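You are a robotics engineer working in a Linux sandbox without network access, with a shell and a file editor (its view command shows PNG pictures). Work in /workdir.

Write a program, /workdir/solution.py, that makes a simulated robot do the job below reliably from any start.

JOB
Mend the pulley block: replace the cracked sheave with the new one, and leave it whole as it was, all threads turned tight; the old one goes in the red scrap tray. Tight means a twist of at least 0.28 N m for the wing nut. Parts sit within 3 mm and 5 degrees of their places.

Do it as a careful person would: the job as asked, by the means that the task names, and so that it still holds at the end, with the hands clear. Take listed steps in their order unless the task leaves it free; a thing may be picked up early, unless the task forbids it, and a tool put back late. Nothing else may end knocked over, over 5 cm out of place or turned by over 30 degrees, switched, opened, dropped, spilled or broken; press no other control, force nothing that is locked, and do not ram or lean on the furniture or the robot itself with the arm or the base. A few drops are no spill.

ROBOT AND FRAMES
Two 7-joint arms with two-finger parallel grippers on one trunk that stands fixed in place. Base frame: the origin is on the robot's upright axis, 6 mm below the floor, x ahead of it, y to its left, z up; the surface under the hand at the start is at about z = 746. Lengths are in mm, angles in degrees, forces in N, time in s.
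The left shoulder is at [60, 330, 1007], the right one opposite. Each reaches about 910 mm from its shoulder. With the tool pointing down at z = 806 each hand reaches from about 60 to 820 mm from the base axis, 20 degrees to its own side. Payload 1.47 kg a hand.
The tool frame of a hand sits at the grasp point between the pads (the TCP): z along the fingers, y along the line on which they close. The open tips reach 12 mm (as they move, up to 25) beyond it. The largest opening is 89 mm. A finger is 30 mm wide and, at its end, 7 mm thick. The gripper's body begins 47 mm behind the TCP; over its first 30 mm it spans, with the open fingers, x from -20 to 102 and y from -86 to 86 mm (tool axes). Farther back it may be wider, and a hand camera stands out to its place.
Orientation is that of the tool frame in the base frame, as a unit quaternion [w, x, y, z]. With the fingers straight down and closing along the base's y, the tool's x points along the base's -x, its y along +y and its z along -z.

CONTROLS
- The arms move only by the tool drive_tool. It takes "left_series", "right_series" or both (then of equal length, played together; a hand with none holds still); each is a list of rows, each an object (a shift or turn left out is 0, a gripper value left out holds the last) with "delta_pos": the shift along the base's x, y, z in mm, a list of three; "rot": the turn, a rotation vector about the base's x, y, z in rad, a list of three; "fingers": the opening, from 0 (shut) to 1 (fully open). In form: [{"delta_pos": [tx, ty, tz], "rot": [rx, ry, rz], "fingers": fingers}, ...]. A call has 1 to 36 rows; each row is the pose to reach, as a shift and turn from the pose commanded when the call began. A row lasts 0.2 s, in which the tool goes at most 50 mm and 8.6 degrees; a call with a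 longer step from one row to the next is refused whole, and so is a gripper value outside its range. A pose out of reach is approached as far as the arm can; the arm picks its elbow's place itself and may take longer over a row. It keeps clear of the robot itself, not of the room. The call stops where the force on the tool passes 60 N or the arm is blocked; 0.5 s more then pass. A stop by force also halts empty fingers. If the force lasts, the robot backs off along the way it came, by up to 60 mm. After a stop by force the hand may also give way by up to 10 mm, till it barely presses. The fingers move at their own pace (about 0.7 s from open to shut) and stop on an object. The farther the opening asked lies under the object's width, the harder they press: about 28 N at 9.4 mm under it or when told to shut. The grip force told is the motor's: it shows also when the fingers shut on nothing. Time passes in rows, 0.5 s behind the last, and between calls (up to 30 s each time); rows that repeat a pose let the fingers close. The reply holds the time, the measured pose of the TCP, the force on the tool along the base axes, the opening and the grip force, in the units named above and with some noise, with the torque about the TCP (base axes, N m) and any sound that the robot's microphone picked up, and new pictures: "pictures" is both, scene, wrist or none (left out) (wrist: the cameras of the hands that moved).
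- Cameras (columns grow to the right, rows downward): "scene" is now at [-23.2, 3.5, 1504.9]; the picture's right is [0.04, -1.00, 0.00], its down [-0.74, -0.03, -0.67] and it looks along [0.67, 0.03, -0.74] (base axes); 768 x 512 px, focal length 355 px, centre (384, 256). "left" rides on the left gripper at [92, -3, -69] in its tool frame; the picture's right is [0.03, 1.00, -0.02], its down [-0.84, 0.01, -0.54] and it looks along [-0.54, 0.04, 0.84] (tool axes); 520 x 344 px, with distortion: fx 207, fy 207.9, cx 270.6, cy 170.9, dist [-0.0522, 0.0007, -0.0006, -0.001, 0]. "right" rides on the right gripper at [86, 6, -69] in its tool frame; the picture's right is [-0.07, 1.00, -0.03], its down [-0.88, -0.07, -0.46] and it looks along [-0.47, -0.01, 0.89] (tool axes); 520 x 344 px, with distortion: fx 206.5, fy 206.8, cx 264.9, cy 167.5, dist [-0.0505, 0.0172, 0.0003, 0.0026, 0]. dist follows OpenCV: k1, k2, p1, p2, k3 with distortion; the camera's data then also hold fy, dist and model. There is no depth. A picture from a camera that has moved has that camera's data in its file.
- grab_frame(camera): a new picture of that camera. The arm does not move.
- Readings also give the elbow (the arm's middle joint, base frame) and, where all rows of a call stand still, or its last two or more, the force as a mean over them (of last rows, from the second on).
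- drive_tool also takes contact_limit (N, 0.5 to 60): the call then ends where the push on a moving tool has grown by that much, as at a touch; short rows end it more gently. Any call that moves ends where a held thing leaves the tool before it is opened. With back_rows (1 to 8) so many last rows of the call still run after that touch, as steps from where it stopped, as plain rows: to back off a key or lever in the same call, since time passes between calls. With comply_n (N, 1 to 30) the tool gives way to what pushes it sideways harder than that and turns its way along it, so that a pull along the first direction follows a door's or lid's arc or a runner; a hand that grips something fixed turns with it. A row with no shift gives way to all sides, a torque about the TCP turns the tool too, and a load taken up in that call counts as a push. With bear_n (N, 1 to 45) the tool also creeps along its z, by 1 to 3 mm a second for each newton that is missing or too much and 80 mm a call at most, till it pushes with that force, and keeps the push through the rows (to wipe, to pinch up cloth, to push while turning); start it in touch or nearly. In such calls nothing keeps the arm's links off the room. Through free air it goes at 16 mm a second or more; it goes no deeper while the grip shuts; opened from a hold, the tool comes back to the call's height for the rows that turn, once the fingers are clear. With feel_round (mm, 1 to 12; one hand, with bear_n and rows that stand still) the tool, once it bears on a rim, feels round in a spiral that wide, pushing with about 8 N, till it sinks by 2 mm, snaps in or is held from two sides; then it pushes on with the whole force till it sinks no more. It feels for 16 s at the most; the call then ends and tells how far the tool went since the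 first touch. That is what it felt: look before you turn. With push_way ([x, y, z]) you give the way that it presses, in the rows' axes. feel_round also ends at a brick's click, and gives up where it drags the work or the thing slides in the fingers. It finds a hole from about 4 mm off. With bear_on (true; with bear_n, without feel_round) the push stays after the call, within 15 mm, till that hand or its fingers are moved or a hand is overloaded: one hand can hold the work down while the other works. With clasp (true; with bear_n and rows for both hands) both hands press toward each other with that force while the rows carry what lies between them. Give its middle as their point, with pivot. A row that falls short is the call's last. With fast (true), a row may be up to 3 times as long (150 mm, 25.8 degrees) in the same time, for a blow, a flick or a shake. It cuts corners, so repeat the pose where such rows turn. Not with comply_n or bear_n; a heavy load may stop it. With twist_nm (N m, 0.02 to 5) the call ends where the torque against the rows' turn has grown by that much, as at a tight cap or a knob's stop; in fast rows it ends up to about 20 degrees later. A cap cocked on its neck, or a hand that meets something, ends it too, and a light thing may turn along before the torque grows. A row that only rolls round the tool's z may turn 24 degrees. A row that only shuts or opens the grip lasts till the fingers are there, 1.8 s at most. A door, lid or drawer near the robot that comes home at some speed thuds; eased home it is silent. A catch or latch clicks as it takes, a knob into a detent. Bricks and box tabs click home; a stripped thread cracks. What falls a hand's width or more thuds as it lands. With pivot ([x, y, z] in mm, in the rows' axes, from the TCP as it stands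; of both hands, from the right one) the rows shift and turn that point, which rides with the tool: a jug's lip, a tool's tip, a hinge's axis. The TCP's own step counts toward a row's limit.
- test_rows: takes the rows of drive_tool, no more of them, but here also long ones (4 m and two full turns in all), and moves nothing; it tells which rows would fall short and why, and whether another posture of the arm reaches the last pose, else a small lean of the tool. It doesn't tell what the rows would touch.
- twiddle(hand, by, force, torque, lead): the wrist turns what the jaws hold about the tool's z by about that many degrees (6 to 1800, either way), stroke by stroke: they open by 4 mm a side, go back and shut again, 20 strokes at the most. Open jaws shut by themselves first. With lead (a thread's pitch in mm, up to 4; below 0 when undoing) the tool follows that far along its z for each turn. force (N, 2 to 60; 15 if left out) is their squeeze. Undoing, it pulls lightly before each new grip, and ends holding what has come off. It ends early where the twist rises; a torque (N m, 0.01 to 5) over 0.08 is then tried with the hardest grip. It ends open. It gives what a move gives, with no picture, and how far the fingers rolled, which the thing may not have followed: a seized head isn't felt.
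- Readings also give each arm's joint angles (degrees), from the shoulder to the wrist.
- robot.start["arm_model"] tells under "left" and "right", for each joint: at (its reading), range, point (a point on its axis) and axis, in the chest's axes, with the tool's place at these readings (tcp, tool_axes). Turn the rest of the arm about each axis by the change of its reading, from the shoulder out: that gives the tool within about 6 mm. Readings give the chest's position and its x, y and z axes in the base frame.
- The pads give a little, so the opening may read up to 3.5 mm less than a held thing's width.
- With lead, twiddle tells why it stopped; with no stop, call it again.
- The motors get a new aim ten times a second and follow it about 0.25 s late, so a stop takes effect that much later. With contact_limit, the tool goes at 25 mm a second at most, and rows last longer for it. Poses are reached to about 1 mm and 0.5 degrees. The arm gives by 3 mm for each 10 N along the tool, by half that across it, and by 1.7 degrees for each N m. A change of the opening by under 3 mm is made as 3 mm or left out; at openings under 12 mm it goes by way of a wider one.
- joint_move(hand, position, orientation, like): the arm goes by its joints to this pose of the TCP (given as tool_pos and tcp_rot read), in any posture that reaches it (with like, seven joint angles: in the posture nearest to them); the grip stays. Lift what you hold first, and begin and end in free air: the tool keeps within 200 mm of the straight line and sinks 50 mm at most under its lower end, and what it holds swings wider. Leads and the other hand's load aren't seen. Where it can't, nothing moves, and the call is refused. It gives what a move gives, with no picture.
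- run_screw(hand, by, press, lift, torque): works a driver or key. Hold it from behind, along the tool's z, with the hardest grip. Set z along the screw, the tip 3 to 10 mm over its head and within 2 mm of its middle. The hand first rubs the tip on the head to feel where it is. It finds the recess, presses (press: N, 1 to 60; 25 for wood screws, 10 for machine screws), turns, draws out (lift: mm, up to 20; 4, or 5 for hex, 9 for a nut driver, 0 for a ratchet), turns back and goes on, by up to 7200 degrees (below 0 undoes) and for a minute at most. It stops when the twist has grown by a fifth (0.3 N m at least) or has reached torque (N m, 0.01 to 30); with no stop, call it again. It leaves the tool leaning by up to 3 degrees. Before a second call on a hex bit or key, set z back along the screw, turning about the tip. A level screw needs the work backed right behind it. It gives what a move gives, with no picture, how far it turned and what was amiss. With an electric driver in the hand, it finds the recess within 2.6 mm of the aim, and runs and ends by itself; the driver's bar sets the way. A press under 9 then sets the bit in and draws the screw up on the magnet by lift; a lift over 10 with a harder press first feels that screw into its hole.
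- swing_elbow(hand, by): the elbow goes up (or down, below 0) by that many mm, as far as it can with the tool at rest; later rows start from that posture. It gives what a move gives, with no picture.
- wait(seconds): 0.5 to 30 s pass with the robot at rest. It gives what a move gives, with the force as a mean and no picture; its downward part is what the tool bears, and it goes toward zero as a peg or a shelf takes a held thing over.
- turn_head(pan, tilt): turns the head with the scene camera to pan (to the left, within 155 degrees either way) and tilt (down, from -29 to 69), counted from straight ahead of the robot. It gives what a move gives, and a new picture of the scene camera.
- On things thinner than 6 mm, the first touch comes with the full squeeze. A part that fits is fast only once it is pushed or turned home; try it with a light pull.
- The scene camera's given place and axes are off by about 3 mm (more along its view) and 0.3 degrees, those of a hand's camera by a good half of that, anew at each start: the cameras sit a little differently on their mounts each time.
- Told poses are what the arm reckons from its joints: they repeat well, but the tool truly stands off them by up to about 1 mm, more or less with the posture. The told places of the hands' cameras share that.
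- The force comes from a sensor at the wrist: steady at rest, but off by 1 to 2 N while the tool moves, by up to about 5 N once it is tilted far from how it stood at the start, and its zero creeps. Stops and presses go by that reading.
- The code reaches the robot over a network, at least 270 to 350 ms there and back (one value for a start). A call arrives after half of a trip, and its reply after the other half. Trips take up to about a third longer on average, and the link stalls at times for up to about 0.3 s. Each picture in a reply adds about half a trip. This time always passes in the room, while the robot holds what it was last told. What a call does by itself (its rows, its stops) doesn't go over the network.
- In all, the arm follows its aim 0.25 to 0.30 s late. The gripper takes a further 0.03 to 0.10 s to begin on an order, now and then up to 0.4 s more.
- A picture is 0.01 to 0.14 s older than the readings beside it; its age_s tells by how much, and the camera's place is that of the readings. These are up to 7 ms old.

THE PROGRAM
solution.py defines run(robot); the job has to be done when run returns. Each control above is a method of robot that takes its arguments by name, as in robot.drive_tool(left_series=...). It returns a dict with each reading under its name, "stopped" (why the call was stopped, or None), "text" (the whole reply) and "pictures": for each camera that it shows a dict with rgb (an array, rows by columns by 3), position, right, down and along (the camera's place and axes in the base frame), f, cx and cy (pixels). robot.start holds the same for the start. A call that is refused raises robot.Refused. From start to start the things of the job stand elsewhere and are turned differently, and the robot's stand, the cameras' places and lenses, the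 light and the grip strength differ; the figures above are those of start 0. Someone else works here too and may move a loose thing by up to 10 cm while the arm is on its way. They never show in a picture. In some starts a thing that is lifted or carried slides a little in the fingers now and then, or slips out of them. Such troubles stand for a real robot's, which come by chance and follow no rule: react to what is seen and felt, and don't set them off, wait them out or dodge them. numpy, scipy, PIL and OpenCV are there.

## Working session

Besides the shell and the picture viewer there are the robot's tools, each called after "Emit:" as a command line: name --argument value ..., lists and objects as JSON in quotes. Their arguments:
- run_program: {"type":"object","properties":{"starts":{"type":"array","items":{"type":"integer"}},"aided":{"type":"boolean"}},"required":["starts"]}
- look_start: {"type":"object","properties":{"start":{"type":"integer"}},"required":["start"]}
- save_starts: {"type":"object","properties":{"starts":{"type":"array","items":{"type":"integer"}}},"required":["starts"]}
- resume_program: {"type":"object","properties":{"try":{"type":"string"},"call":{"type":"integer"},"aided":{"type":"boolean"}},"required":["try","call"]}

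Start 0 reads:
time: 0.0
left_tool_pos: [426.0, 252.0, 1128.1]
left_tcp_rot: [0.0, 0.0, 1.0, 0.0]
left_force: [0.0, 0.0, 0.0]
left_torque: [0.0, -0.01, 0.0]
left_finger_gap: 88.8
left_gripper_force: 0.2
left_joint angles: [83.2, -35.3, -48.2, 107.9, -25.7, 96.6, -142.4]
left_elbow: [81.9, 474.9, 1266.0]
right_tool_pos: [366.5, -137.2, 1094.6]
right_tcp_rot: [0.001, 0.0, 1.0, -0.001]
right_force: [0.1, 0.0, 0.0]
right_torque: [0.0, 0.01, 0.0]
right_finger_gap: 88.8
right_gripper_force: 0.0
right_joint angles: [57.2, -23.9, -19.5, 117.8, -7.9, 85.0, -139.9]
right_elbow: [34.9, -401.0, 1294.9]
chest position: [-0.1, -0.2, 1007.0]
chest axes: [[1.0, 0.0004, 0.0], [-0.0004, 1.0, 0.0], [0.0, 0.0, 1.0]]
head pan, tilt: [2.5, 48.0]
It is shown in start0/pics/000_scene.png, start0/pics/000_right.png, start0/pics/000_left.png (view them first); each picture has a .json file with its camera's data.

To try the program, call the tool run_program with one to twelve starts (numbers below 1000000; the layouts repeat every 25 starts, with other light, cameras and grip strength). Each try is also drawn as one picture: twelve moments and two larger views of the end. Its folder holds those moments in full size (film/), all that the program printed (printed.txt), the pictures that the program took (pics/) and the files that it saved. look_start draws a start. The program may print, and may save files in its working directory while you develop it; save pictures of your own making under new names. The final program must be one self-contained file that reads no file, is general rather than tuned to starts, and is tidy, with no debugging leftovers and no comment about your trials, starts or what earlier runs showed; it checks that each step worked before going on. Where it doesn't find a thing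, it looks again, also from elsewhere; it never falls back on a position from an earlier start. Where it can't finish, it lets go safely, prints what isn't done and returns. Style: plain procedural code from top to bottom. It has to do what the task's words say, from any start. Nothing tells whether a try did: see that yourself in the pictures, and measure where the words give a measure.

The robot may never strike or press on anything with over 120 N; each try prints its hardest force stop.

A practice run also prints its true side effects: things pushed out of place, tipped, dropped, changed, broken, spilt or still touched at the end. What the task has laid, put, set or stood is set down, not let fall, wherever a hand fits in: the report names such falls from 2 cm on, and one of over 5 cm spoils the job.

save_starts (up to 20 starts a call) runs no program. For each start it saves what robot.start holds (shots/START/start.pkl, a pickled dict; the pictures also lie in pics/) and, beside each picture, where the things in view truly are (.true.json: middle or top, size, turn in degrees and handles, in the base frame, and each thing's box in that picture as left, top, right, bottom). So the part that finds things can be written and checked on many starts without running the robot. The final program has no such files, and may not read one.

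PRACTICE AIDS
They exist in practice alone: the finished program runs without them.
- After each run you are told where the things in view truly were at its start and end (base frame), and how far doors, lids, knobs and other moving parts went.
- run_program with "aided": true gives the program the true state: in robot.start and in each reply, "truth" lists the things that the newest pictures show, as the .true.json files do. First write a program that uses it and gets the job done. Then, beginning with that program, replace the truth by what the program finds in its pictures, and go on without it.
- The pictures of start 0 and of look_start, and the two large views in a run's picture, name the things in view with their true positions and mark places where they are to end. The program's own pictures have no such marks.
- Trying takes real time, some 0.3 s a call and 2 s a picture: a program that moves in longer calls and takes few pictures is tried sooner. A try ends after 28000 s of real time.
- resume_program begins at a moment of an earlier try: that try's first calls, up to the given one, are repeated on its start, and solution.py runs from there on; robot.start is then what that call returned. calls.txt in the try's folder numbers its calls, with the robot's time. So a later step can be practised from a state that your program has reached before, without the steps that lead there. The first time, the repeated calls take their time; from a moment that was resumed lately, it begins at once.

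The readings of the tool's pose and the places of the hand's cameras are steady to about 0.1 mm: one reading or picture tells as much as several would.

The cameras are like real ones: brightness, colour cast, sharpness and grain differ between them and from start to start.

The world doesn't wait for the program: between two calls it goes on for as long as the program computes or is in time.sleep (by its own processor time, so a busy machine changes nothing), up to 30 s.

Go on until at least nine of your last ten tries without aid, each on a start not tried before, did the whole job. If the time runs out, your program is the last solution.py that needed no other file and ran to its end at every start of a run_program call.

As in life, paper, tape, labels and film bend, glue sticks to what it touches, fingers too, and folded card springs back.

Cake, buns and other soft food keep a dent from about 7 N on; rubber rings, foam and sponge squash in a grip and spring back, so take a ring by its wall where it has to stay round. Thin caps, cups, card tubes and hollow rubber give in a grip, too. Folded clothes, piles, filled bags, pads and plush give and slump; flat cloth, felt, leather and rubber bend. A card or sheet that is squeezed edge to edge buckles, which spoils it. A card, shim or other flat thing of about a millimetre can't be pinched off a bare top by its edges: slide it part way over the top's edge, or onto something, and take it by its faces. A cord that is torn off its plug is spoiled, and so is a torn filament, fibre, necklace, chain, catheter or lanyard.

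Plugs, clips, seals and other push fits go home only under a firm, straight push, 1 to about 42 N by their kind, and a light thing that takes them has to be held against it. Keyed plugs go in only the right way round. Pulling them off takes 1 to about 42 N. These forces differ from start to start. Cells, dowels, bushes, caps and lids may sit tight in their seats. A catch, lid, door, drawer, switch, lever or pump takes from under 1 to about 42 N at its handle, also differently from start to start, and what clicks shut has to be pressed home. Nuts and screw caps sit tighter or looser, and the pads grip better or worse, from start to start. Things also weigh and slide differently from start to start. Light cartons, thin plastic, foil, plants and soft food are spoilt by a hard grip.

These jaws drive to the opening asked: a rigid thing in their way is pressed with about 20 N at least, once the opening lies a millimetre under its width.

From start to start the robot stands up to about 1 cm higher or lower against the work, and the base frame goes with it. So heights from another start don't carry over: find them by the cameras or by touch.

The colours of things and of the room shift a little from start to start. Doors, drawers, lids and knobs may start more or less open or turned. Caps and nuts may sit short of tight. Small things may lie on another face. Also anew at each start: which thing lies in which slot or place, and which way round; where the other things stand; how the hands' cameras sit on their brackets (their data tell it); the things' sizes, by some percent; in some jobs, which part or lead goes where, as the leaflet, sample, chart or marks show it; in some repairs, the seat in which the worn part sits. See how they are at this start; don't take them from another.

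```bash
cd /workdir && ls -laR . | head -50 && for f in start0/pics/*.json; do echo $f; cat $f; echo; done; nproc; free -g; python3 -c "import cv2, numpy, scipy; print(cv2.__version__, numpy.__version__, scipy.__version__)"; python3 --version
```

```text
.:
total 16
drwxr-xr-x  4 agent agent 4096 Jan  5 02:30 .
drwxr-xr-x 22 root  root  4096 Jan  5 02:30 ..
drwxr-xr-x  2 agent agent 4096 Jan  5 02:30 pics
drwxr-xr-x  3 agent agent 4096 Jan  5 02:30 start0

./pics:
total 8
drwxr-xr-x 2 agent agent 4096 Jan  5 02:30 .
drwxr-xr-x 4 agent agent 4096 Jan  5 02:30 ..

./start0:
total 12
drwxr-xr-x 3 agent agent 4096 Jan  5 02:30 .
drwxr-xr-x 4 agent agent 4096 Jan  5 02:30 ..
drwxr-xr-x 2 agent agent 4096 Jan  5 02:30 pics

./start0/pics:
total 1008
drwxr-xr-x 2 agent agent   4096 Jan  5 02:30 .
drwxr-xr-x 3 agent agent   4096 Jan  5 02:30 ..
-rw-r--r-- 1 agent agent    275 Jan  1  1970 000_left.json
-rw-r--r-- 1 agent agent 239880 Jan  1  1970 000_left.png
-rw-r--r-- 1 agent agent    276 Jan  1  1970 000_right.json
-rw-r--r-- 1 agent agent 261059 Jan  1  1970 000_right.png
-rw-r--r-- 1 agent agent    192 Jan  1  1970 000_scene.json
-rw-r--r-- 1 agent agent 506105 Jan  1  1970 000_scene.png
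start0/pics/000_left.json
{"position": [332.6, 249.5, 1197.5], "right": [-0.0317, 0.9992, 0.0248], "down": [0.8439, 0.0135, 0.5363], "along": [0.5357, 0.0379, -0.8436], "f": 207.0, "cx": 270.6, "cy": 170.9, "fy": 207.9, "dist": [-0.0522, 0.0007, -0.0006, -0.001, 0], "model": "radial", "age_s": 0.044}
start0/pics/000_right.json
{"position": [281.2, -131.9, 1162.6], "right": [0.0678, 0.9973, 0.0269], "down": [0.8816, -0.0725, 0.4666], "along": [0.4672, -0.0079, -0.8841], "f": 206.5, "cx": 264.9, "cy": 167.5, "fy": 206.8, "dist": [-0.0505, 0.0172, 0.0003, 0.0026, 0], "model": "radial", "age_s": 0.039}
start0/pics/000_scene.json
{"position": [-23.2, 3.5, 1504.9], "right": [0.0446, -0.999, 0.0], "down": [-0.742, -0.0331, -0.6696], "along": [0.6689, 0.0299, -0.7427], "f": 355.1, "cx": 384.0, "cy": 256.0, "age_s": 0.018}
2
               total        used        free      shared  buff/cache   available
Mem:               3           0           3           0           0           3
Swap:              0           0           0
4.12.0 2.3.5 1.16.1
Python 3.13.15
```

View /workdir/start0/pics/000_scene.png

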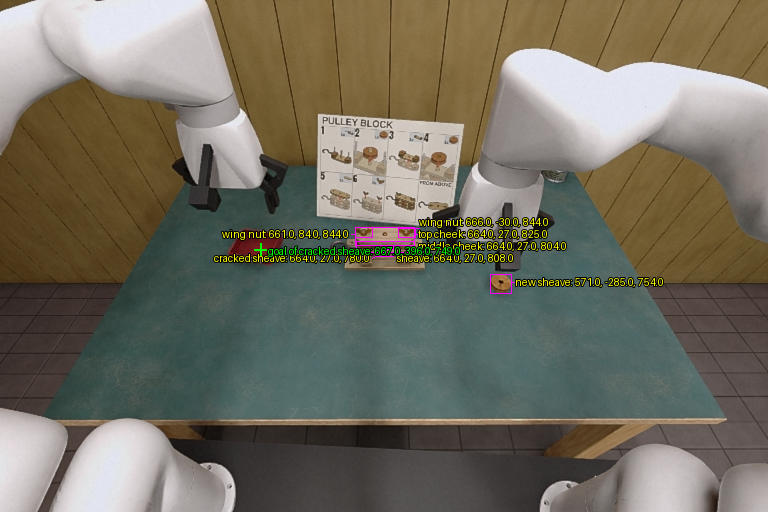

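View /workdir/start0/pics/000_right.png

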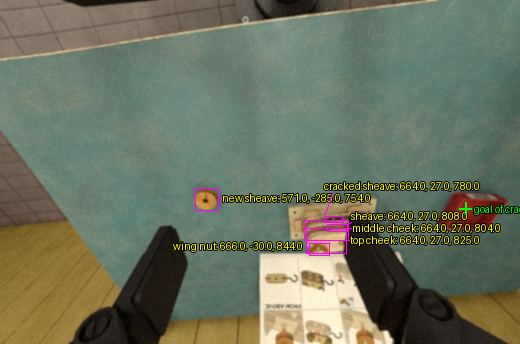

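View /workdir/start0/pics/000_left.png

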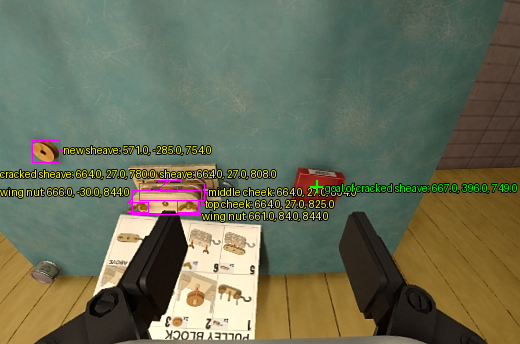

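Emit:
save_starts --starts '[0,1,2,3,4,5,6,7,8,9,10,11]'

```text
shots/0: start.pkl, pics/000_scene.true.json, pics/000_right.true.json, pics/000_left.true.json
shots/1: start.pkl, pics/000_scene.true.json, pics/000_right.true.json, pics/000_left.true.json
shots/2: start.pkl, pics/000_scene.true.json, pics/000_right.true.json, pics/000_left.true.json
shots/3: start.pkl, pics/000_scene.true.json, pics/000_right.true.json, pics/000_left.true.json
shots/4: start.pkl, pics/000_scene.true.json, pics/000_right.true.json, pics/000_left.true.json
shots/5: start.pkl, pics/000_scene.true.json, pics/000_right.true.json, pics/000_left.true.json
shots/6: start.pkl, pics/000_scene.true.json, pics/000_right.true.json, pics/000_left.true.json
shots/7: start.pkl, pics/000_scene.true.json, pics/000_right.true.json, pics/000_left.true.json
shots/8: start.pkl, pics/000_scene.true.json, pics/000_right.true.json, pics/000_left.true.json
shots/9: start.pkl, pics/000_scene.true.json, pics/000_right.true.json, pics/000_left.true.json
shots/10: start.pkl, pics/000_scene.true.json, pics/000_right.true.json, pics/000_left.true.json
shots/11: start.pkl, pics/000_scene.true.json, pics/000_right.true.json, pics/000_left.true.json
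```

Emit:
save_starts --starts '[12,13,14,15,16,17,18,19,20,21,22,23,24]'

```text
shots/12: start.pkl, pics/000_scene.true.json, pics/000_right.true.json, pics/000_left.true.json
shots/13: start.pkl, pics/000_scene.true.json, pics/000_right.true.json, pics/000_left.true.json
shots/14: start.pkl, pics/000_scene.true.json, pics/000_right.true.json, pics/000_left.true.json
shots/15: start.pkl, pics/000_scene.true.json, pics/000_right.true.json, pics/000_left.true.json
shots/16: start.pkl, pics/000_scene.true.json, pics/000_right.true.json, pics/000_left.true.json
shots/17: start.pkl, pics/000_scene.true.json, pics/000_right.true.json, pics/000_left.true.json
shots/18: start.pkl, pics/000_scene.true.json, pics/000_right.true.json, pics/000_left.true.json
shots/19: start.pkl, pics/000_scene.true.json, pics/000_right.true.json, pics/000_left.true.json
shots/20: start.pkl, pics/000_scene.true.json, pics/000_right.true.json, pics/000_left.true.json
shots/21: start.pkl, pics/000_scene.true.json, pics/000_right.true.json, pics/000_left.true.json
shots/22: start.pkl, pics/000_scene.true.json, pics/000_right.true.json, pics/000_left.true.json
shots/23: start.pkl, pics/000_scene.true.json, pics/000_right.true.json, pics/000_left.true.json
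shots/24: start.pkl, pics/000_scene.true.json, pics/000_right.true.json, pics/000_left.true.json
```

```bash
cd /workdir; ls shots/0 shots/0/pics; cat shots/0/pics/000_scene.true.json; echo; python3 -c "
import pickle
s=pickle.load(open('shots/0/start.pkl','rb'))
for k,v in s.items():
    if k!='pictures': print(repr(k),v)
for k,v in s['pictures'].items(): print(k,{a:b for a,b in v.items() if a!='rgb'})
"
```

```text
shots/0:
pics
start.pkl

shots/0/pics:
000_left.json
000_left.png
000_left.true.json
000_right.json
000_right.png
000_right.true.json
000_scene.json
000_scene.png
000_scene.true.json
{"time_s": 0.0, "things": [{"name": "new sheave", "centre": [571.0, -285.0, 754.0], "size": [50.0, 50.0, 16.0], "yaw": 85.0, "tilt": 0, "foot_top_z": [746.0, 762.0], "box": [490, 274, 511, 293]}, {"name": "middle cheek", "centre": [664.0, 27.0, 804.0], "size": [160.0, 58.0, 28.0], "yaw": -87.0, "tilt": 0, "foot_top_z": [790.0, 818.0], "box": [356, 241, 414, 252]}, {"name": "sheave", "centre": [664.0, 27.0, 808.0], "size": [50.0, 50.0, 16.0], "yaw": -87.0, "tilt": 0, "foot_top_z": [800.0, 816.0], "box": [376, 245, 393, 249]}, {"name": "top cheek", "centre": [664.0, 27.0, 825.0], "size": [160.0, 58.0, 14.0], "yaw": -87.0, "tilt": 0, "foot_top_z": [818.0, 832.0], "box": [355, 227, 414, 245]}, {"name": "wing nut", "centre": [661.0, 84.0, 844.0], "size": [44.0, 17.0, 24.0], "yaw": -87.0, "tilt": 0, "foot_top_z": [832.0, 856.0], "box": [355, 227, 372, 237]}, {"name": "wing nut", "centre": [666.0, -30.0, 844.0], "size": [44.0, 17.0, 24.0], "yaw": -87.0, "tilt": 0, "foot_top_z": [832.0, 856.0], "box": [398, 228, 415, 237]}, {"name": "cracked sheave", "centre": [664.0, 27.0, 780.0], "size": [50.0, 50.0, 16.0], "yaw": -87.0, "tilt": 0, "foot_top_z": [772.0, 788.0], "box": [376, 252, 393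, 256]}, {"name": "red scrap tray inside", "top": [667.0, 396.0, 749.0], "size": [110.0, 90.0], "yaw": -97.0}]}
'stopped' None
'text' time: 0.0
left_tool_pos: [426.0, 252.0, 1128.1]
left_tcp_rot: [0.0, 0.0, 1.0, 0.0]
left_force: [0.0, 0.0, 0.0]
left_torque: [0.0, -0.01, 0.0]
left_finger_gap: 88.8
left_gripper_force: 0.2
left_joint angles: [83.2, -35.3, -48.2, 107.9, -25.7, 96.6, -142.4]
left_elbow: [81.9, 474.9, 1266.0]
right_tool_pos: [366.5, -137.2, 1094.6]
right_tcp_rot: [0.001, 0.0, 1.0, -0.001]
right_force: [0.1, 0.0, 0.0]
right_torque: [0.0, 0.01, 0.0]
right_finger_gap: 88.8
right_gripper_force: 0.0
right_joint angles: [57.2, -23.9, -19.5, 117.8, -7.9, 85.0, -139.9]
right_elbow: [34.9, -401.0, 1294.9]
chest position: [-0.1, -0.2, 1007.0]
chest axes: [[1.0, 0.0004, 0.0], [-0.0004, 1.0, 0.0], [0.0, 0.0, 1.0]]
head pan, tilt: [2.5, 48.0]
'time' 0.0
'left_tool_pos' [426.0, 252.0, 1128.1]
'left_tcp_rot' [0.0, 0.0, 1.0, 0.0]
'left_force' [0.0, 0.0, 0.0]
'left_torque' [0.0, -0.01, 0.0]
'left_finger_gap' 88.8
'left_gripper_force' 0.2
'left_joint angles' [83.2, -35.3, -48.2, 107.9, -25.7, 96.6, -142.4]
'left_elbow' [81.9, 474.9, 1266.0]
'right_tool_pos' [366.5, -137.2, 1094.6]
'right_tcp_rot' [0.001, 0.0, 1.0, -0.001]
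'right_force' [0.1, 0.0, 0.0]
'right_torque' [0.0, 0.01, 0.0]
'right_finger_gap' 88.8
'right_gripper_force' 0.0
'right_joint angles' [57.2, -23.9, -19.5, 117.8, -7.9, 85.0, -139.9]
'right_elbow' [34.9, -401.0, 1294.9]
'chest position' [-0.1, -0.2, 1007.0]
'chest axes' [[1.0, 0.0004, 0.0], [-0.0004, 1.0, 0.0], [0.0, 0.0, 1.0]]
'head pan, tilt' [2.5, 48.0]
'arm_model' {'left': {'at': [83.23, -35.32, -48.24, 107.94, -25.7, 96.62, -142.36], 'range': [[-175.0, 175.0], [-116.0, 118.0], [-175.0, 175.0], [-3.0, 181.0], [-175.0, 175.0], [-95.0, 178.0], [-175.0, 175.0]], 'point': [[60.0, 330.0, 0.0], [60.0, 330.0, 0.0], [40.0, 498.2, 239.1], [82.3, 474.5, 259.3], [365.9, 298.3, 368.0], [365.9, 298.3, 368.0], [426.0, 251.9, 271.0]], 'axis': [[0.0, 0.0, -1.0], [0.993, 0.1178, 0.0], [0.0681, -0.5741, -0.8159], [0.5896, 0.6829, -0.4313], [-0.7867, 0.6066, -0.115], [0.6107, 0.7919, -0.0005], [0.0005, 0.0003, 1.0]], 'slides': [False, False, False, False, False, False, False], 'tcp': [426.0, 251.8, 121.2], 'tool_axes': [[-1.0, -0.0001, 0.0005], [-0.0001, 1.0, -0.0003], [-0.0005, -0.0003, -1.0]]}, 'right': {'at': [57.2, -23.94, -19.45, 117.81, -7.89, 84.96, -139.95], 'range': [[-175.0, 175.0], [-116.0, 118.0], [-175.0, 175.0], [-3.0, 181.0], [-175.0, 175.0], [-95.0, 178.0], [-175.0, 175.0]], 'point': [[60.0, -330.0, 0.0], [60.0, -330.0, 0.0], [-4.4, -429.9, 267.8], [34.8, -401.4, 287.9], [308.1, -185.8, 334.2], [308.1, -185.8, 334.2], [366.4, -137.0, 237.2]], 'axis': [[0.0, 0.0, 1.0], [-0.8405, 0.5417, 0.0], [-0.2198, -0.3411, 0.914], [-0.6277, 0.7666, 0.1351], [0.7631, 0.6403, -0.088], [-0.6429, 0.766, -0.0016], [0.001, -0.0013, -1.0]], 'slides': [False, False, False, False, False, False, False], 'tcp': [366.5, -137.2, 87.4], 'tool_axes': [[-1.0, 0.0008, -0.001], [0.0008, 1.0, -0.0013],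 [0.001, -0.0013, -1.0]]}}
scene {'position': array([ -23.2,    3.5, 1504.9]), 'right': array([ 0.0446, -0.999 ,  0.    ]), 'down': array([-0.742 , -0.0331, -0.6696]), 'along': array([ 0.6689,  0.0299, -0.7427]), 'f': 355.1, 'cx': 384.0, 'cy': 256.0, 'age_s': 0.018}
right {'position': array([ 281.2, -131.9, 1162.6]), 'right': array([0.0678, 0.9973, 0.0269]), 'down': array([ 0.8816, -0.0725,  0.4666]), 'along': array([ 0.4672, -0.0079, -0.8841]), 'f': 206.5, 'cx': 264.9, 'cy': 167.5, 'fy': 206.8, 'dist': array([-0.0505,  0.0172,  0.0003,  0.0026,  0.    ]), 'model': 'radial', 'age_s': 0.039}
left {'position': array([ 332.6,  249.5, 1197.5]), 'right': array([-0.0317,  0.9992,  0.0248]), 'down': array([0.8439, 0.0135, 0.5363]), 'along': array([ 0.5357,  0.0379, -0.8436]), 'f': 207.0, 'cx': 270.6, 'cy': 170.9, 'fy': 207.9, 'dist': array([-0.0522,  0.0007, -0.0006, -0.001 ,  0.    ]), 'model': 'radial', 'age_s': 0.044}
```

```bash
cd /workdir && python3 -c "
import json,pickle
for s in range(25):
    th={}
    L=[]
    for c in ['scene','left','right']:
        for t in json.load(open(f'shots/{s}/pics/000_{c}.true.json'))['things']:
            k=(t['name'],tuple(t.get('centre',t.get('top'))))
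            if k not in th: th[k]=t
    st=pickle.load(open(f'shots/{s}/start.pkl','rb'))
    print('==',s, st['left_tool_pos'], st['right_tool_pos'], st['head pan, tilt'])
    for k,t in sorted(th.items()):
        print('  ',k[0],k[1],t['size'],t['yaw'],t.get('tilt'),t.get('foot_top_z'))
"
mkdir -p mine; python3 -c "
from PIL import Image
for k in range(2):
    im=Image.new('RGB',(4*500,3*334+334))
    for i in range(13):
        s=k*13+i
        if s>24: break
        im.paste(Image.open(f'shots/{s}/pics/000_scene.png').crop((84,50,684,450)).resize((500,334),Image.LANCZOS),((i%4)*500,(i//4)*334))
    im.save(f'mine/mont{k}.png')
"
```

```text
== 0 [426.0, 252.0, 1128.1] [366.5, -137.2, 1094.6] [2.5, 48.0]
   cracked sheave (664.0, 27.0, 780.0) [50.0, 50.0, 16.0] -87.0 0 [772.0, 788.0]
   middle cheek (664.0, 27.0, 804.0) [160.0, 58.0, 28.0] -87.0 0 [790.0, 818.0]
   new sheave (571.0, -285.0, 754.0) [50.0, 50.0, 16.0] 85.0 0 [746.0, 762.0]
   red scrap tray inside (667.0, 396.0, 749.0) [110.0, 90.0] -97.0 None None
   sheave (664.0, 27.0, 808.0) [50.0, 50.0, 16.0] -87.0 0 [800.0, 816.0]
   top cheek (664.0, 27.0, 825.0) [160.0, 58.0, 14.0] -87.0 0 [818.0, 832.0]
   wing nut (661.0, 84.0, 844.0) [44.0, 17.0, 24.0] -87.0 0 [832.0, 856.0]
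   wing nut (666.0, -30.0, 844.0) [44.0, 17.0, 24.0] -87.0 0 [832.0, 856.0]
== 1 [346.4, 182.6, 1104.8] [377.6, -103.2, 1062.7] [8.7, 46.4]
   cracked sheave (712.0, 80.0, 781.0) [50.0, 50.0, 16.0] -81.0 0 [773.0, 789.0]
   middle cheek (712.0, 80.0, 805.0) [160.0, 58.0, 28.0] -81.0 0 [791.0, 819.0]
   new sheave (611.0, -74.0, 755.0) [50.0, 50.0, 16.0] 33.0 0 [747.0, 763.0]
   red scrap tray inside (676.0, 379.0, 751.0) [110.0, 90.0] -55.0 None None
   sheave (712.0, 80.0, 809.0) [50.0, 50.0, 16.0] -81.0 0 [801.0, 817.0]
   top cheek (712.0, 80.0, 826.0) [160.0, 58.0, 14.0] -81.0 0 [819.0, 833.0]
   wing nut (703.0, 137.0, 845.0) [44.0, 17.0, 24.0] -81.0 0 [833.0, 857.0]
   wing nut (721.0, 24.0, 845.0) [44.0, 17.0, 24.0] -81.0 0 [833.0, 857.0]
== 2 [436.2, 154.8, 1049.8] [359.0, -156.9, 1111.4] [5.2, 40.3]
   cracked sheave (674.0, -76.0, 783.0) [50.0, 50.0, 16.0] -89.0 0 [775.0, 791.0]
   hook cheek (673.0, -37.0, 804.0) [237.0, 58.0, 86.0] -89.0 0 [761.0, 847.0]
   middle cheek (674.0, -76.0, 807.0) [160.0, 58.0, 28.0] -89.0 0 [793.0, 821.0]
   new sheave (629.0, -264.0, 757.0) [50.0, 50.0, 16.0] 12.0 0 [749.0, 765.0]
   red scrap tray (633.0, 179.0, 764.0) [120.0, 100.0, 30.0] -100.0 0 [749.0, 779.0]
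   red scrap tray inside (633.0, 179.0, 752.0) [110.0, 90.0] -100.0 None None
   sheave (674.0, -76.0, 811.0) [50.0, 50.0, 16.0] -89.0 0 [803.0, 819.0]
   top cheek (674.0, -76.0, 828.0) [160.0, 58.0, 14.0] -89.0 0 [821.0, 835.0]
   wing nut (673.0, -19.0, 847.0) [44.0, 17.0, 24.0] -89.0 0 [835.0, 859.0]
   wing nut (674.0, -133.0, 847.0) [44.0, 17.0, 24.0] -89.0 0 [835.0, 859.0]
== 3 [371.0, 125.1, 1078.2] [406.2, -221.5, 1056.0] [5.1, 45.1]
   cracked sheave (696.0, -83.0, 766.0) [50.0, 50.0, 16.0] -85.0 0 [758.0, 774.0]
   hook cheek (693.0, -45.0, 787.0) [237.0, 58.0, 86.0] -85.0 0 [744.0, 830.0]
   middle cheek (696.0, -83.0, 790.0) [160.0, 58.0, 28.0] -85.0 0 [776.0, 804.0]
   new sheave (824.0, -205.0, 740.0) [50.0, 50.0, 16.0] 158.0 0 [732.0, 748.0]
   red scrap tray inside (775.0, 229.0, 735.0) [110.0, 90.0] -82.0 None None
   sheave (696.0, -83.0, 794.0) [50.0, 50.0, 16.0] -85.0 0 [786.0, 802.0]
   top cheek (696.0, -83.0, 811.0) [160.0, 58.0, 14.0] -85.0 0 [804.0, 818.0]
   wing nut (691.0, -26.0, 830.0) [44.0, 17.0, 24.0] -85.0 0 [818.0, 842.0]
   wing nut (701.0, -140.0, 830.0) [44.0, 17.0, 24.0] -85.0 0 [818.0, 842.0]
== 4 [358.7, 157.3, 1117.9] [399.8, -233.2, 1049.6] [-7.0, 48.4]
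   cracked sheave (634.0, -52.0, 777.0) [50.0, 50.0, 16.0] -90.0 0 [769.0, 785.0]
   hook cheek (634.0, -14.0, 798.0) [237.0, 58.0, 86.0] -90.0 0 [755.0, 841.0]
   middle cheek (634.0, -52.0, 801.0) [160.0, 58.0, 28.0] -90.0 0 [787.0, 815.0]
   new sheave (546.0, -435.0, 751.0) [50.0, 50.0, 16.0] -75.0 0 [743.0, 759.0]
   red scrap tray inside (736.0, 248.0, 747.0) [110.0, 90.0] -134.0 None None
   sheave (634.0, -52.0, 805.0) [50.0, 50.0, 16.0] -90.0 0 [797.0, 813.0]
   top cheek (634.0, -52.0, 822.0) [160.0, 58.0, 14.0] -90.0 0 [815.0, 829.0]
   wing nut (634.0, -109.0, 841.0) [44.0, 17.0, 24.0] -90.0 0 [829.0, 853.0]
   wing nut (634.0, 5.0, 841.0) [44.0, 17.0, 24.0] -90.0 0 [829.0, 853.0]
== 5 [409.6, 215.8, 1052.9] [374.2, -117.2, 1127.3] [8.8, 38.5]
   cracked sheave (696.0, 89.0, 778.0) [50.0, 50.0, 16.0] -83.0 0 [770.0, 786.0]
   hook cheek (691.0, 127.0, 799.0) [237.0, 58.0, 86.0] -83.0 0 [756.0, 842.0]
   middle cheek (696.0, 89.0, 802.0) [160.0, 58.0, 28.0] -83.0 0 [788.0, 816.0]
   new sheave (702.0, -243.0, 752.0) [50.0, 50.0, 16.0] -94.0 0 [744.0, 760.0]
   red scrap tray inside (696.0, 395.0, 748.0) [110.0, 90.0] -95.0 None None
   sheave (696.0, 89.0, 806.0) [50.0, 50.0, 16.0] -83.0 0 [798.0, 814.0]
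   top cheek (696.0, 89.0, 823.0) [160.0, 58.0, 14.0] -83.0 0 [816.0, 830.0]
   wing nut (688.0, 145.0, 842.0) [44.0, 17.0, 24.0] -83.0 0 [830.0, 854.0]
   wing nut (703.0, 32.0, 842.0) [44.0, 17.0, 24.0] -83.0 0 [830.0, 854.0]
== 6 [359.5, 155.3, 1100.1] [406.3, -221.5, 1046.5] [-4.7, 39.8]
   cracked sheave (711.0, -89.0, 768.0) [50.0, 50.0, 16.0] -98.0 0 [760.0, 776.0]
   hook cheek (716.0, -51.0, 789.0) [237.0, 58.0, 86.0] -98.0 0 [746.0, 832.0]
   middle cheek (711.0, -89.0, 792.0) [160.0, 58.0, 28.0] -98.0 0 [778.0, 806.0]
   new sheave (707.0, -281.0, 742.0) [50.0, 50.0, 16.0] -81.0 0 [734.0, 750.0]
   red scrap tray inside (716.0, 218.0, 738.0) [110.0, 90.0] -87.0 None None
   sheave (711.0, -89.0, 796.0) [50.0, 50.0, 16.0] -98.0 0 [788.0, 804.0]
   top cheek (711.0, -89.0, 813.0) [160.0, 58.0, 14.0] -98.0 0 [806.0, 820.0]
   wing nut (704.0, -146.0, 832.0) [44.0, 17.0, 24.0] -98.0 0 [820.0, 844.0]
   wing nut (719.0, -33.0, 832.0) [44.0, 17.0, 24.0] -98.0 0 [820.0, 844.0]
== 7 [373.2, 119.5, 1123.7] [419.9, -251.6, 1043.8] [-0.1, 46.3]
   cracked sheave (679.0, -115.0, 781.0) [50.0, 50.0, 16.0] -88.0 0 [773.0, 789.0]
   hook cheek (677.0, -77.0, 802.0) [237.0, 58.0, 86.0] -88.0 0 [759.0, 845.0]
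   middle cheek (679.0, -115.0, 805.0) [160.0, 58.0, 28.0] -88.0 0 [791.0, 819.0]
   new sheave (652.0, -328.0, 755.0) [50.0, 50.0, 16.0] -177.0 0 [747.0, 763.0]
   red scrap tray inside (722.0, 228.0, 750.0) [110.0, 90.0] -98.0 None None
   sheave (679.0, -115.0, 809.0) [50.0, 50.0, 16.0] -88.0 0 [801.0, 817.0]
   top cheek (679.0, -115.0, 826.0) [160.0, 58.0, 14.0] -88.0 0 [819.0, 833.0]
   wing nut (676.0, -58.0, 845.0) [44.0, 17.0, 24.0] -88.0 0 [833.0, 857.0]
   wing nut (681.0, -172.0, 845.0) [44.0, 17.0, 24.0] -88.0 0 [833.0, 857.0]
== 8 [384.1, 77.3, 1088.6] [508.9, -332.3, 1030.5] [-19.8, 43.6]
   cracked sheave (690.0, -109.0, 770.0) [50.0, 50.0, 16.0] -94.0 0 [762.0, 778.0]
   hook cheek (693.0, -70.0, 791.0) [237.0, 58.0, 86.0] -94.0 0 [748.0, 834.0]
   middle cheek (690.0, -109.0, 794.0) [160.0, 58.0, 28.0] -94.0 0 [780.0, 808.0]
   new sheave (759.0, -238.0, 744.0) [50.0, 50.0, 16.0] 20.0 0 [736.0, 752.0]
   red scrap tray inside (767.0, 153.0, 740.0) [110.0, 90.0] -104.0 None None
   sheave (690.0, -109.0, 798.0) [50.0, 50.0, 16.0] -94.0 0 [790.0, 806.0]
   top cheek (690.0, -109.0, 815.0) [160.0, 58.0, 14.0] -94.0 0 [808.0, 822.0]
   wing nut (685.0, -165.0, 834.0) [44.0, 17.0, 24.0] -94.0 0 [822.0, 846.0]
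   wing nut (694.0, -52.0, 834.0) [44.0, 17.0, 24.0] -94.0 0 [822.0, 846.0]
== 9 [446.8, 233.9, 1019.8] [473.0, -134.9, 1012.4] [9.3, 46.7]
   cracked sheave (675.0, 13.0, 773.0) [50.0, 50.0, 16.0] -92.0 0 [765.0, 781.0]
   hook cheek (677.0, 51.0, 794.0) [237.0, 58.0, 86.0] -92.0 0 [751.0, 837.0]
   middle cheek (675.0, 13.0, 797.0) [160.0, 58.0, 28.0] -92.0 0 [783.0, 811.0]
   new sheave (709.0, -213.0, 747.0) [50.0, 50.0, 16.0] 152.0 0 [739.0, 755.0]
   red scrap tray (656.0, 275.0, 754.0) [120.0, 100.0, 30.0] -108.0 0 [739.0, 769.0]
   red scrap tray inside (656.0, 275.0, 743.0) [110.0, 90.0] -108.0 None None
   sheave (675.0, 13.0, 801.0) [50.0, 50.0, 16.0] -92.0 0 [793.0, 809.0]
   top cheek (675.0, 13.0, 818.0) [160.0, 58.0, 14.0] -92.0 0 [811.0, 825.0]
   wing nut (673.0, -44.0, 837.0) [44.0, 17.0, 24.0] -92.0 0 [825.0, 849.0]
   wing nut (678.0, 70.0, 837.0) [44.0, 17.0, 24.0] -92.0 0 [825.0, 849.0]
== 10 [447.7, 118.3, 1052.3] [454.8, -247.1, 1040.1] [-5.0, 47.2]
   cracked sheave (688.0, -182.0, 783.0) [50.0, 50.0, 16.0] -92.0 0 [775.0, 791.0]
   hook cheek (689.0, -144.0, 804.0) [237.0, 58.0, 86.0] -92.0 0 [761.0, 847.0]
   middle cheek (688.0, -182.0, 807.0) [160.0, 58.0, 28.0] -92.0 0 [793.0, 821.0]
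   new sheave (540.0, -217.0, 757.0) [50.0, 50.0, 16.0] -83.0 0 [749.0, 765.0]
   red scrap tray (654.0, 126.0, 764.0) [120.0, 100.0, 30.0] -79.0 0 [749.0, 779.0]
   red scrap tray inside (654.0, 126.0, 753.0) [110.0, 90.0] -79.0 None None
   sheave (688.0, -182.0, 811.0) [50.0, 50.0, 16.0] -92.0 0 [803.0, 819.0]
   top cheek (688.0, -182.0, 828.0) [160.0, 58.0, 14.0] -92.0 0 [821.0, 835.0]
   wing nut (685.0, -239.0, 847.0) [44.0, 17.0, 24.0] -92.0 0 [835.0, 859.0]
   wing nut (690.0, -125.0, 847.0) [44.0, 17.0, 24.0] -92.0 0 [835.0, 859.0]
== 11 [384.3, 312.7, 1092.6] [387.2, -58.0, 1110.5] [18.4, 47.3]
   cracked sheave (703.0, 128.0, 772.0) [50.0, 50.0, 16.0] -82.0 0 [764.0, 780.0]
   middle cheek (703.0, 128.0, 796.0) [160.0, 58.0, 28.0] -82.0 0 [782.0, 810.0]
   new sheave (584.0, 12.0, 746.0) [50.0, 50.0, 16.0] -72.0 0 [738.0, 754.0]
   red scrap tray inside (791.0, 438.0, 742.0) [110.0, 90.0] -96.0 None None
   sheave (703.0, 128.0, 800.0) [50.0, 50.0, 16.0] -82.0 0 [792.0, 808.0]
   top cheek (703.0, 128.0, 817.0) [160.0, 58.0, 14.0] -82.0 0 [810.0, 824.0]
   wing nut (695.0, 185.0, 836.0) [44.0, 17.0, 24.0] -82.0 0 [824.0, 848.0]
   wing nut (711.0, 72.0, 836.0) [44.0, 17.0, 24.0] -82.0 0 [824.0, 848.0]
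== 12 [416.7, 201.7, 1025.1] [365.0, -139.9, 1124.9] [-2.2, 44.2]
   cracked sheave (681.0, 26.0, 783.0) [50.0, 50.0, 16.0] -86.0 0 [775.0, 791.0]
   hook cheek (678.0, 64.0, 804.0) [237.0, 58.0, 86.0] -86.0 0 [761.0, 847.0]
   middle cheek (681.0, 26.0, 807.0) [160.0, 58.0, 28.0] -86.0 0 [793.0, 821.0]
   new sheave (641.0, -318.0, 757.0) [50.0, 50.0, 16.0] 176.0 0 [749.0, 765.0]
   red scrap tray inside (858.0, 265.0, 753.0) [110.0, 90.0] -105.0 None None
   sheave (681.0, 26.0, 811.0) [50.0, 50.0, 16.0] -86.0 0 [803.0, 819.0]
   top cheek (681.0, 26.0, 828.0) [160.0, 58.0, 14.0] -86.0 0 [821.0, 835.0]
   wing nut (677.0, 83.0, 847.0) [44.0, 17.0, 24.0] -86.0 0 [835.0, 859.0]
   wing nut (685.0, -31.0, 847.0) [44.0, 17.0, 24.0] -86.0 0 [835.0, 859.0]
== 13 [388.8, 250.6, 1091.2] [432.9, -163.1, 1032.7] [4.8, 46.4]
   cracked sheave (708.0, 73.0, 777.0) [50.0, 50.0, 16.0] -84.0 0 [769.0, 785.0]
   middle cheek (708.0, 73.0, 801.0) [160.0, 58.0, 28.0] -84.0 0 [787.0, 815.0]
   new sheave (647.0, -246.0, 751.0) [50.0, 50.0, 16.0] 152.0 0 [743.0, 759.0]
   red scrap tray (615.0, 318.0, 758.0) [120.0, 100.0, 30.0] -79.0 0 [743.0, 773.0]
   red scrap tray inside (615.0, 318.0, 747.0) [110.0, 90.0] -79.0 None None
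   sheave (708.0, 73.0, 805.0) [50.0, 50.0, 16.0] -84.0 0 [797.0, 813.0]
   top cheek (708.0, 73.0, 822.0) [160.0, 58.0, 14.0] -84.0 0 [815.0, 829.0]
   wing nut (701.0, 130.0, 841.0) [44.0, 17.0, 24.0] -84.0 0 [829.0, 853.0]
   wing nut (714.0, 17.0, 841.0) [44.0, 17.0, 24.0] -84.0 0 [829.0, 853.0]
== 14 [410.1, 214.7, 1069.2] [367.8, -134.2, 1075.8] [-5.2, 46.3]
   cracked sheave (666.0, -11.0, 782.0) [50.0, 50.0, 16.0] -88.0 0 [774.0, 790.0]
   hook cheek (665.0, 27.0, 803.0) [237.0, 58.0, 86.0] -88.0 0 [760.0, 846.0]
   middle cheek (666.0, -11.0, 806.0) [160.0, 58.0, 28.0] -88.0 0 [792.0, 820.0]
   new sheave (598.0, -282.0, 756.0) [50.0, 50.0, 16.0] -143.0 0 [748.0, 764.0]
   red scrap tray inside (778.0, 293.0, 752.0) [110.0, 90.0] -82.0 None None
   sheave (666.0, -11.0, 810.0) [50.0, 50.0, 16.0] -88.0 0 [802.0, 818.0]
   top cheek (666.0, -11.0, 827.0) [160.0, 58.0, 14.0] -88.0 0 [820.0, 834.0]
   wing nut (664.0, 46.0, 846.0) [44.0, 17.0, 24.0] -88.0 0 [834.0, 858.0]
   wing nut (668.0, -68.0, 846.0) [44.0, 17.0, 24.0] -88.0 0 [834.0, 858.0]
== 15 [375.5, 112.9, 1098.4] [464.8, -198.2, 1018.3] [1.2, 48.3]
   cracked sheave (677.0, -63.0, 778.0) [50.0, 50.0, 16.0] -90.0 0 [770.0, 786.0]
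   hook cheek (678.0, -25.0, 799.0) [237.0, 58.0, 86.0] -90.0 0 [756.0, 842.0]
   middle cheek (677.0, -63.0, 802.0) [160.0, 58.0, 28.0] -90.0 0 [788.0, 816.0]
   new sheave (564.0, -277.0, 752.0) [50.0, 50.0, 16.0] 19.0 0 [744.0, 760.0]
   red scrap tray inside (716.0, 183.0, 748.0) [110.0, 90.0] -76.0 None None
   sheave (677.0, -63.0, 806.0) [50.0, 50.0, 16.0] -90.0 0 [798.0, 814.0]
   top cheek (677.0, -63.0, 823.0) [160.0, 58.0, 14.0] -90.0 0 [816.0, 830.0]
   wing nut (677.0, -120.0, 842.0) [44.0, 17.0, 24.0] -90.0 0 [830.0, 854.0]
   wing nut (678.0, -6.0, 842.0) [44.0, 17.0, 24.0] -90.0 0 [830.0, 854.0]
== 16 [450.6, 104.4, 1032.6] [383.4, -258.9, 1076.1] [-0.2, 48.1]
   cracked sheave (718.0, -184.0, 773.0) [50.0, 50.0, 16.0] -104.0 0 [765.0, 781.0]
   middle cheek (718.0, -184.0, 797.0) [160.0, 58.0, 28.0] -104.0 0 [783.0, 811.0]
   new sheave (568.0, -270.0, 747.0) [50.0, 50.0, 16.0] 105.0 0 [739.0, 755.0]
   red scrap tray (756.0, 113.0, 754.0) [120.0, 100.0, 30.0] -119.0 0 [739.0, 769.0]
   red scrap tray inside (756.0, 113.0, 743.0) [110.0, 90.0] -119.0 None None
   sheave (718.0, -184.0, 801.0) [50.0, 50.0, 16.0] -104.0 0 [793.0, 809.0]
   top cheek (718.0, -184.0, 818.0) [160.0, 58.0, 14.0] -104.0 0 [811.0, 825.0]
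   wing nut (704.0, -239.0, 837.0) [44.0, 17.0, 24.0] -104.0 0 [825.0, 849.0]
   wing nut (732.0, -128.0, 837.0) [44.0, 17.0, 24.0] -104.0 0 [825.0, 849.0]
== 17 [359.1, 156.8, 1119.7] [431.6, -167.3, 1034.5] [-4.0, 46.9]
   cracked sheave (678.0, -56.0, 783.0) [50.0, 50.0, 16.0] -89.0 0 [775.0, 791.0]
   hook cheek (677.0, -17.0, 804.0) [237.0, 58.0, 86.0] -89.0 0 [761.0, 847.0]
   middle cheek (678.0, -56.0, 807.0) [160.0, 58.0, 28.0] -89.0 0 [793.0, 821.0]
   new sheave (680.0, -244.0, 757.0) [50.0, 50.0, 16.0] 17.0 0 [749.0, 765.0]
   red scrap tray inside (700.0, 239.0, 753.0) [110.0, 90.0] -63.0 None None
   sheave (678.0, -56.0, 811.0) [50.0, 50.0, 16.0] -89.0 0 [803.0, 819.0]
   top cheek (678.0, -56.0, 828.0) [160.0, 58.0, 14.0] -89.0 0 [821.0, 835.0]
   wing nut (677.0, 1.0, 847.0) [44.0, 17.0, 24.0] -89.0 0 [835.0, 859.0]
   wing nut (680.0, -113.0, 847.0) [44.0, 17.0, 24.0] -89.0 0 [835.0, 859.0]
== 18 [372.8, 122.5, 1092.9] [396.4, -239.0, 1044.2] [-18.0, 39.7]
   cracked sheave (721.0, -166.0, 771.0) [50.0, 50.0, 16.0] -83.0 0 [763.0, 779.0]
   hook cheek (717.0, -128.0, 792.0) [237.0, 58.0, 86.0] -83.0 0 [749.0, 835.0]
   middle cheek (721.0, -166.0, 795.0) [160.0, 58.0, 28.0] -83.0 0 [781.0, 809.0]
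   new sheave (544.0, -174.0, 745.0) [50.0, 50.0, 16.0] -89.0 0 [737.0, 753.0]
   red scrap tray (619.0, 140.0, 752.0) [120.0, 100.0, 30.0] -91.0 0 [737.0, 767.0]
   red scrap tray inside (619.0, 140.0, 741.0) [110.0, 90.0] -91.0 None None
   sheave (721.0, -166.0, 799.0) [50.0, 50.0, 16.0] -83.0 0 [791.0, 807.0]
   top cheek (721.0, -166.0, 816.0) [160.0, 58.0, 14.0] -83.0 0 [809.0, 823.0]
   wing nut (715.0, -109.0, 835.0) [44.0, 17.0, 24.0] -83.0 0 [823.0, 847.0]
   wing nut (728.0, -222.0, 835.0) [44.0, 17.0, 24.0] -83.0 0 [823.0, 847.0]
== 19 [364.3, 143.8, 1109.8] [372.9, -120.6, 1115.9] [4.2, 48.7]
   cracked sheave (649.0, -1.0, 770.0) [50.0, 50.0, 16.0] -90.0 0 [762.0, 778.0]
   middle cheek (649.0, -1.0, 794.0) [160.0, 58.0, 28.0] -90.0 0 [780.0, 808.0]
   new sheave (663.0, -341.0, 744.0) [50.0, 50.0, 16.0] 146.0 0 [736.0, 752.0]
   red scrap tray inside (688.0, 341.0, 740.0) [110.0, 90.0] -88.0 None None
   sheave (649.0, -1.0, 798.0) [50.0, 50.0, 16.0] -90.0 0 [790.0, 806.0]
   top cheek (649.0, -1.0, 815.0) [160.0, 58.0, 14.0] -90.0 0 [808.0, 822.0]
   wing nut (648.0, 56.0, 834.0) [44.0, 17.0, 24.0] -90.0 0 [822.0, 846.0]
   wing nut (649.0, -58.0, 834.0) [44.0, 17.0, 24.0] -90.0 0 [822.0, 846.0]
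== 20 [371.4, 122.9, 1077.9] [326.1, -629.3, 1115.5] [-5.1, 48.0]
   cracked sheave (649.0, -93.0, 770.0) [50.0, 50.0, 16.0] -88.0 0 [762.0, 778.0]
   middle cheek (649.0, -93.0, 794.0) [160.0, 58.0, 28.0] -88.0 0 [780.0, 808.0]
   new sheave (727.0, -275.0, 744.0) [50.0, 50.0, 16.0] -175.0 0 [736.0, 752.0]
   red scrap tray inside (669.0, 203.0, 740.0) [110.0, 90.0] -107.0 None None
   sheave (649.0, -93.0, 798.0) [50.0, 50.0, 16.0] -88.0 0 [790.0, 806.0]
   top cheek (649.0, -93.0, 815.0) [160.0, 58.0, 14.0] -88.0 0 [808.0, 822.0]
   wing nut (648.0, -36.0, 834.0) [44.0, 17.0, 24.0] -88.0 0 [822.0, 846.0]
   wing nut (651.0, -150.0, 834.0) [44.0, 17.0, 24.0] -88.0 0 [822.0, 846.0]
== 21 [427.9, 175.5, 1026.3] [435.8, -156.5, 1048.3] [-2.0, 46.5]
   cracked sheave (701.0, -31.0, 774.0) [50.0, 50.0, 16.0] -98.0 0 [766.0, 782.0]
   hook cheek (706.0, 7.0, 795.0) [237.0, 58.0, 86.0] -98.0 0 [752.0, 838.0]
   middle cheek (701.0, -31.0, 798.0) [160.0, 58.0, 28.0] -98.0 0 [784.0, 812.0]
   new sheave (657.0, -204.0, 748.0) [50.0, 50.0, 16.0] 179.0 0 [740.0, 756.0]
   red scrap tray (725.0, 230.0, 755.0) [120.0, 100.0, 30.0] -111.0 0 [740.0, 770.0]
   red scrap tray inside (725.0, 230.0, 744.0) [110.0, 90.0] -111.0 None None
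   sheave (701.0, -31.0, 802.0) [50.0, 50.0, 16.0] -98.0 0 [794.0, 810.0]
   top cheek (701.0, -31.0, 819.0) [160.0, 58.0, 14.0] -98.0 0 [812.0, 826.0]
   wing nut (692.0, -87.0, 838.0) [44.0, 17.0, 24.0] -98.0 0 [826.0, 850.0]
   wing nut (709.0, 26.0, 838.0) [44.0, 17.0, 24.0] -98.0 0 [826.0, 850.0]
== 22 [417.7, 197.7, 1030.7] [384.2, -75.3, 1068.7] [-0.1, 47.7]
   cracked sheave (635.0, 67.0, 770.0) [50.0, 50.0, 16.0] -90.0 0 [762.0, 778.0]
   hook cheek (635.0, 106.0, 791.0) [237.0, 58.0, 86.0] -90.0 0 [748.0, 834.0]
   middle cheek (635.0, 67.0, 794.0) [160.0, 58.0, 28.0] -90.0 0 [780.0, 808.0]
   new sheave (551.0, -121.0, 744.0) [50.0, 50.0, 16.0] 102.0 0 [736.0, 752.0]
   red scrap tray inside (840.0, 287.0, 740.0) [110.0, 90.0] -100.0 None None
   sheave (635.0, 67.0, 798.0) [50.0, 50.0, 16.0] -90.0 0 [790.0, 806.0]
   top cheek (635.0, 67.0, 815.0) [160.0, 58.0, 14.0] -90.0 0 [808.0, 822.0]
   wing nut (635.0, 10.0, 834.0) [44.0, 17.0, 24.0] -90.0 0 [822.0, 846.0]
   wing nut (635.0, 124.0, 834.0) [44.0, 17.0, 24.0] -90.0 0 [822.0, 846.0]
== 23 [446.5, 121.8, 1039.5] [375.6, -270.7, 1112.2] [3.4, 51.4]
   cracked sheave (705.0, -139.0, 783.0) [50.0, 50.0, 16.0] -100.0 0 [775.0, 791.0]
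   hook cheek (712.0, -102.0, 804.0) [237.0, 58.0, 86.0] -100.0 0 [761.0, 847.0]
   middle cheek (705.0, -139.0, 807.0) [160.0, 58.0, 28.0] -100.0 0 [793.0, 821.0]
   new sheave (489.0, -239.0, 757.0) [50.0, 50.0, 16.0] 0.0 0 [749.0, 765.0]
   red scrap tray (730.0, 165.0, 764.0) [120.0, 100.0, 30.0] -143.0 0 [749.0, 779.0]
   red scrap tray inside (730.0, 165.0, 753.0) [110.0, 90.0] -143.0 None None
   sheave (705.0, -139.0, 811.0) [50.0, 50.0, 16.0] -100.0 0 [803.0, 819.0]
   top cheek (705.0, -139.0, 828.0) [160.0, 58.0, 14.0] -100.0 0 [821.0, 835.0]
   wing nut (696.0, -196.0, 847.0) [44.0, 17.0, 24.0] -100.0 0 [835.0, 859.0]
   wing nut (715.0, -83.0, 847.0) [44.0, 17.0, 24.0] -100.0 0 [835.0, 859.0]
== 24 [427.8, 176.8, 1077.6] [408.1, -217.6, 1060.6] [3.5, 46.7]
   cracked sheave (735.0, -125.0, 765.0) [50.0, 50.0, 16.0] -83.0 0 [757.0, 773.0]
   middle cheek (735.0, -125.0, 789.0) [160.0, 58.0, 28.0] -83.0 0 [775.0, 803.0]
   new sheave (604.0, -65.0, 739.0) [50.0, 50.0, 16.0] 66.0 0 [731.0, 747.0]
   red scrap tray (703.0, 179.0, 746.0) [120.0, 100.0, 30.0] -38.0 0 [731.0, 761.0]
   red scrap tray inside (703.0, 179.0, 735.0) [110.0, 90.0] -38.0 None None
   sheave (735.0, -125.0, 793.0) [50.0, 50.0, 16.0] -83.0 0 [785.0, 801.0]
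   top cheek (735.0, -125.0, 810.0) [160.0, 58.0, 14.0] -83.0 0 [803.0, 817.0]
   wing nut (728.0, -69.0, 829.0) [44.0, 17.0, 24.0] -83.0 0 [817.0, 841.0]
   wing nut (741.0, -182.0, 829.0) [44.0, 17.0, 24.0] -83.0 0 [817.0, 841.0]
```

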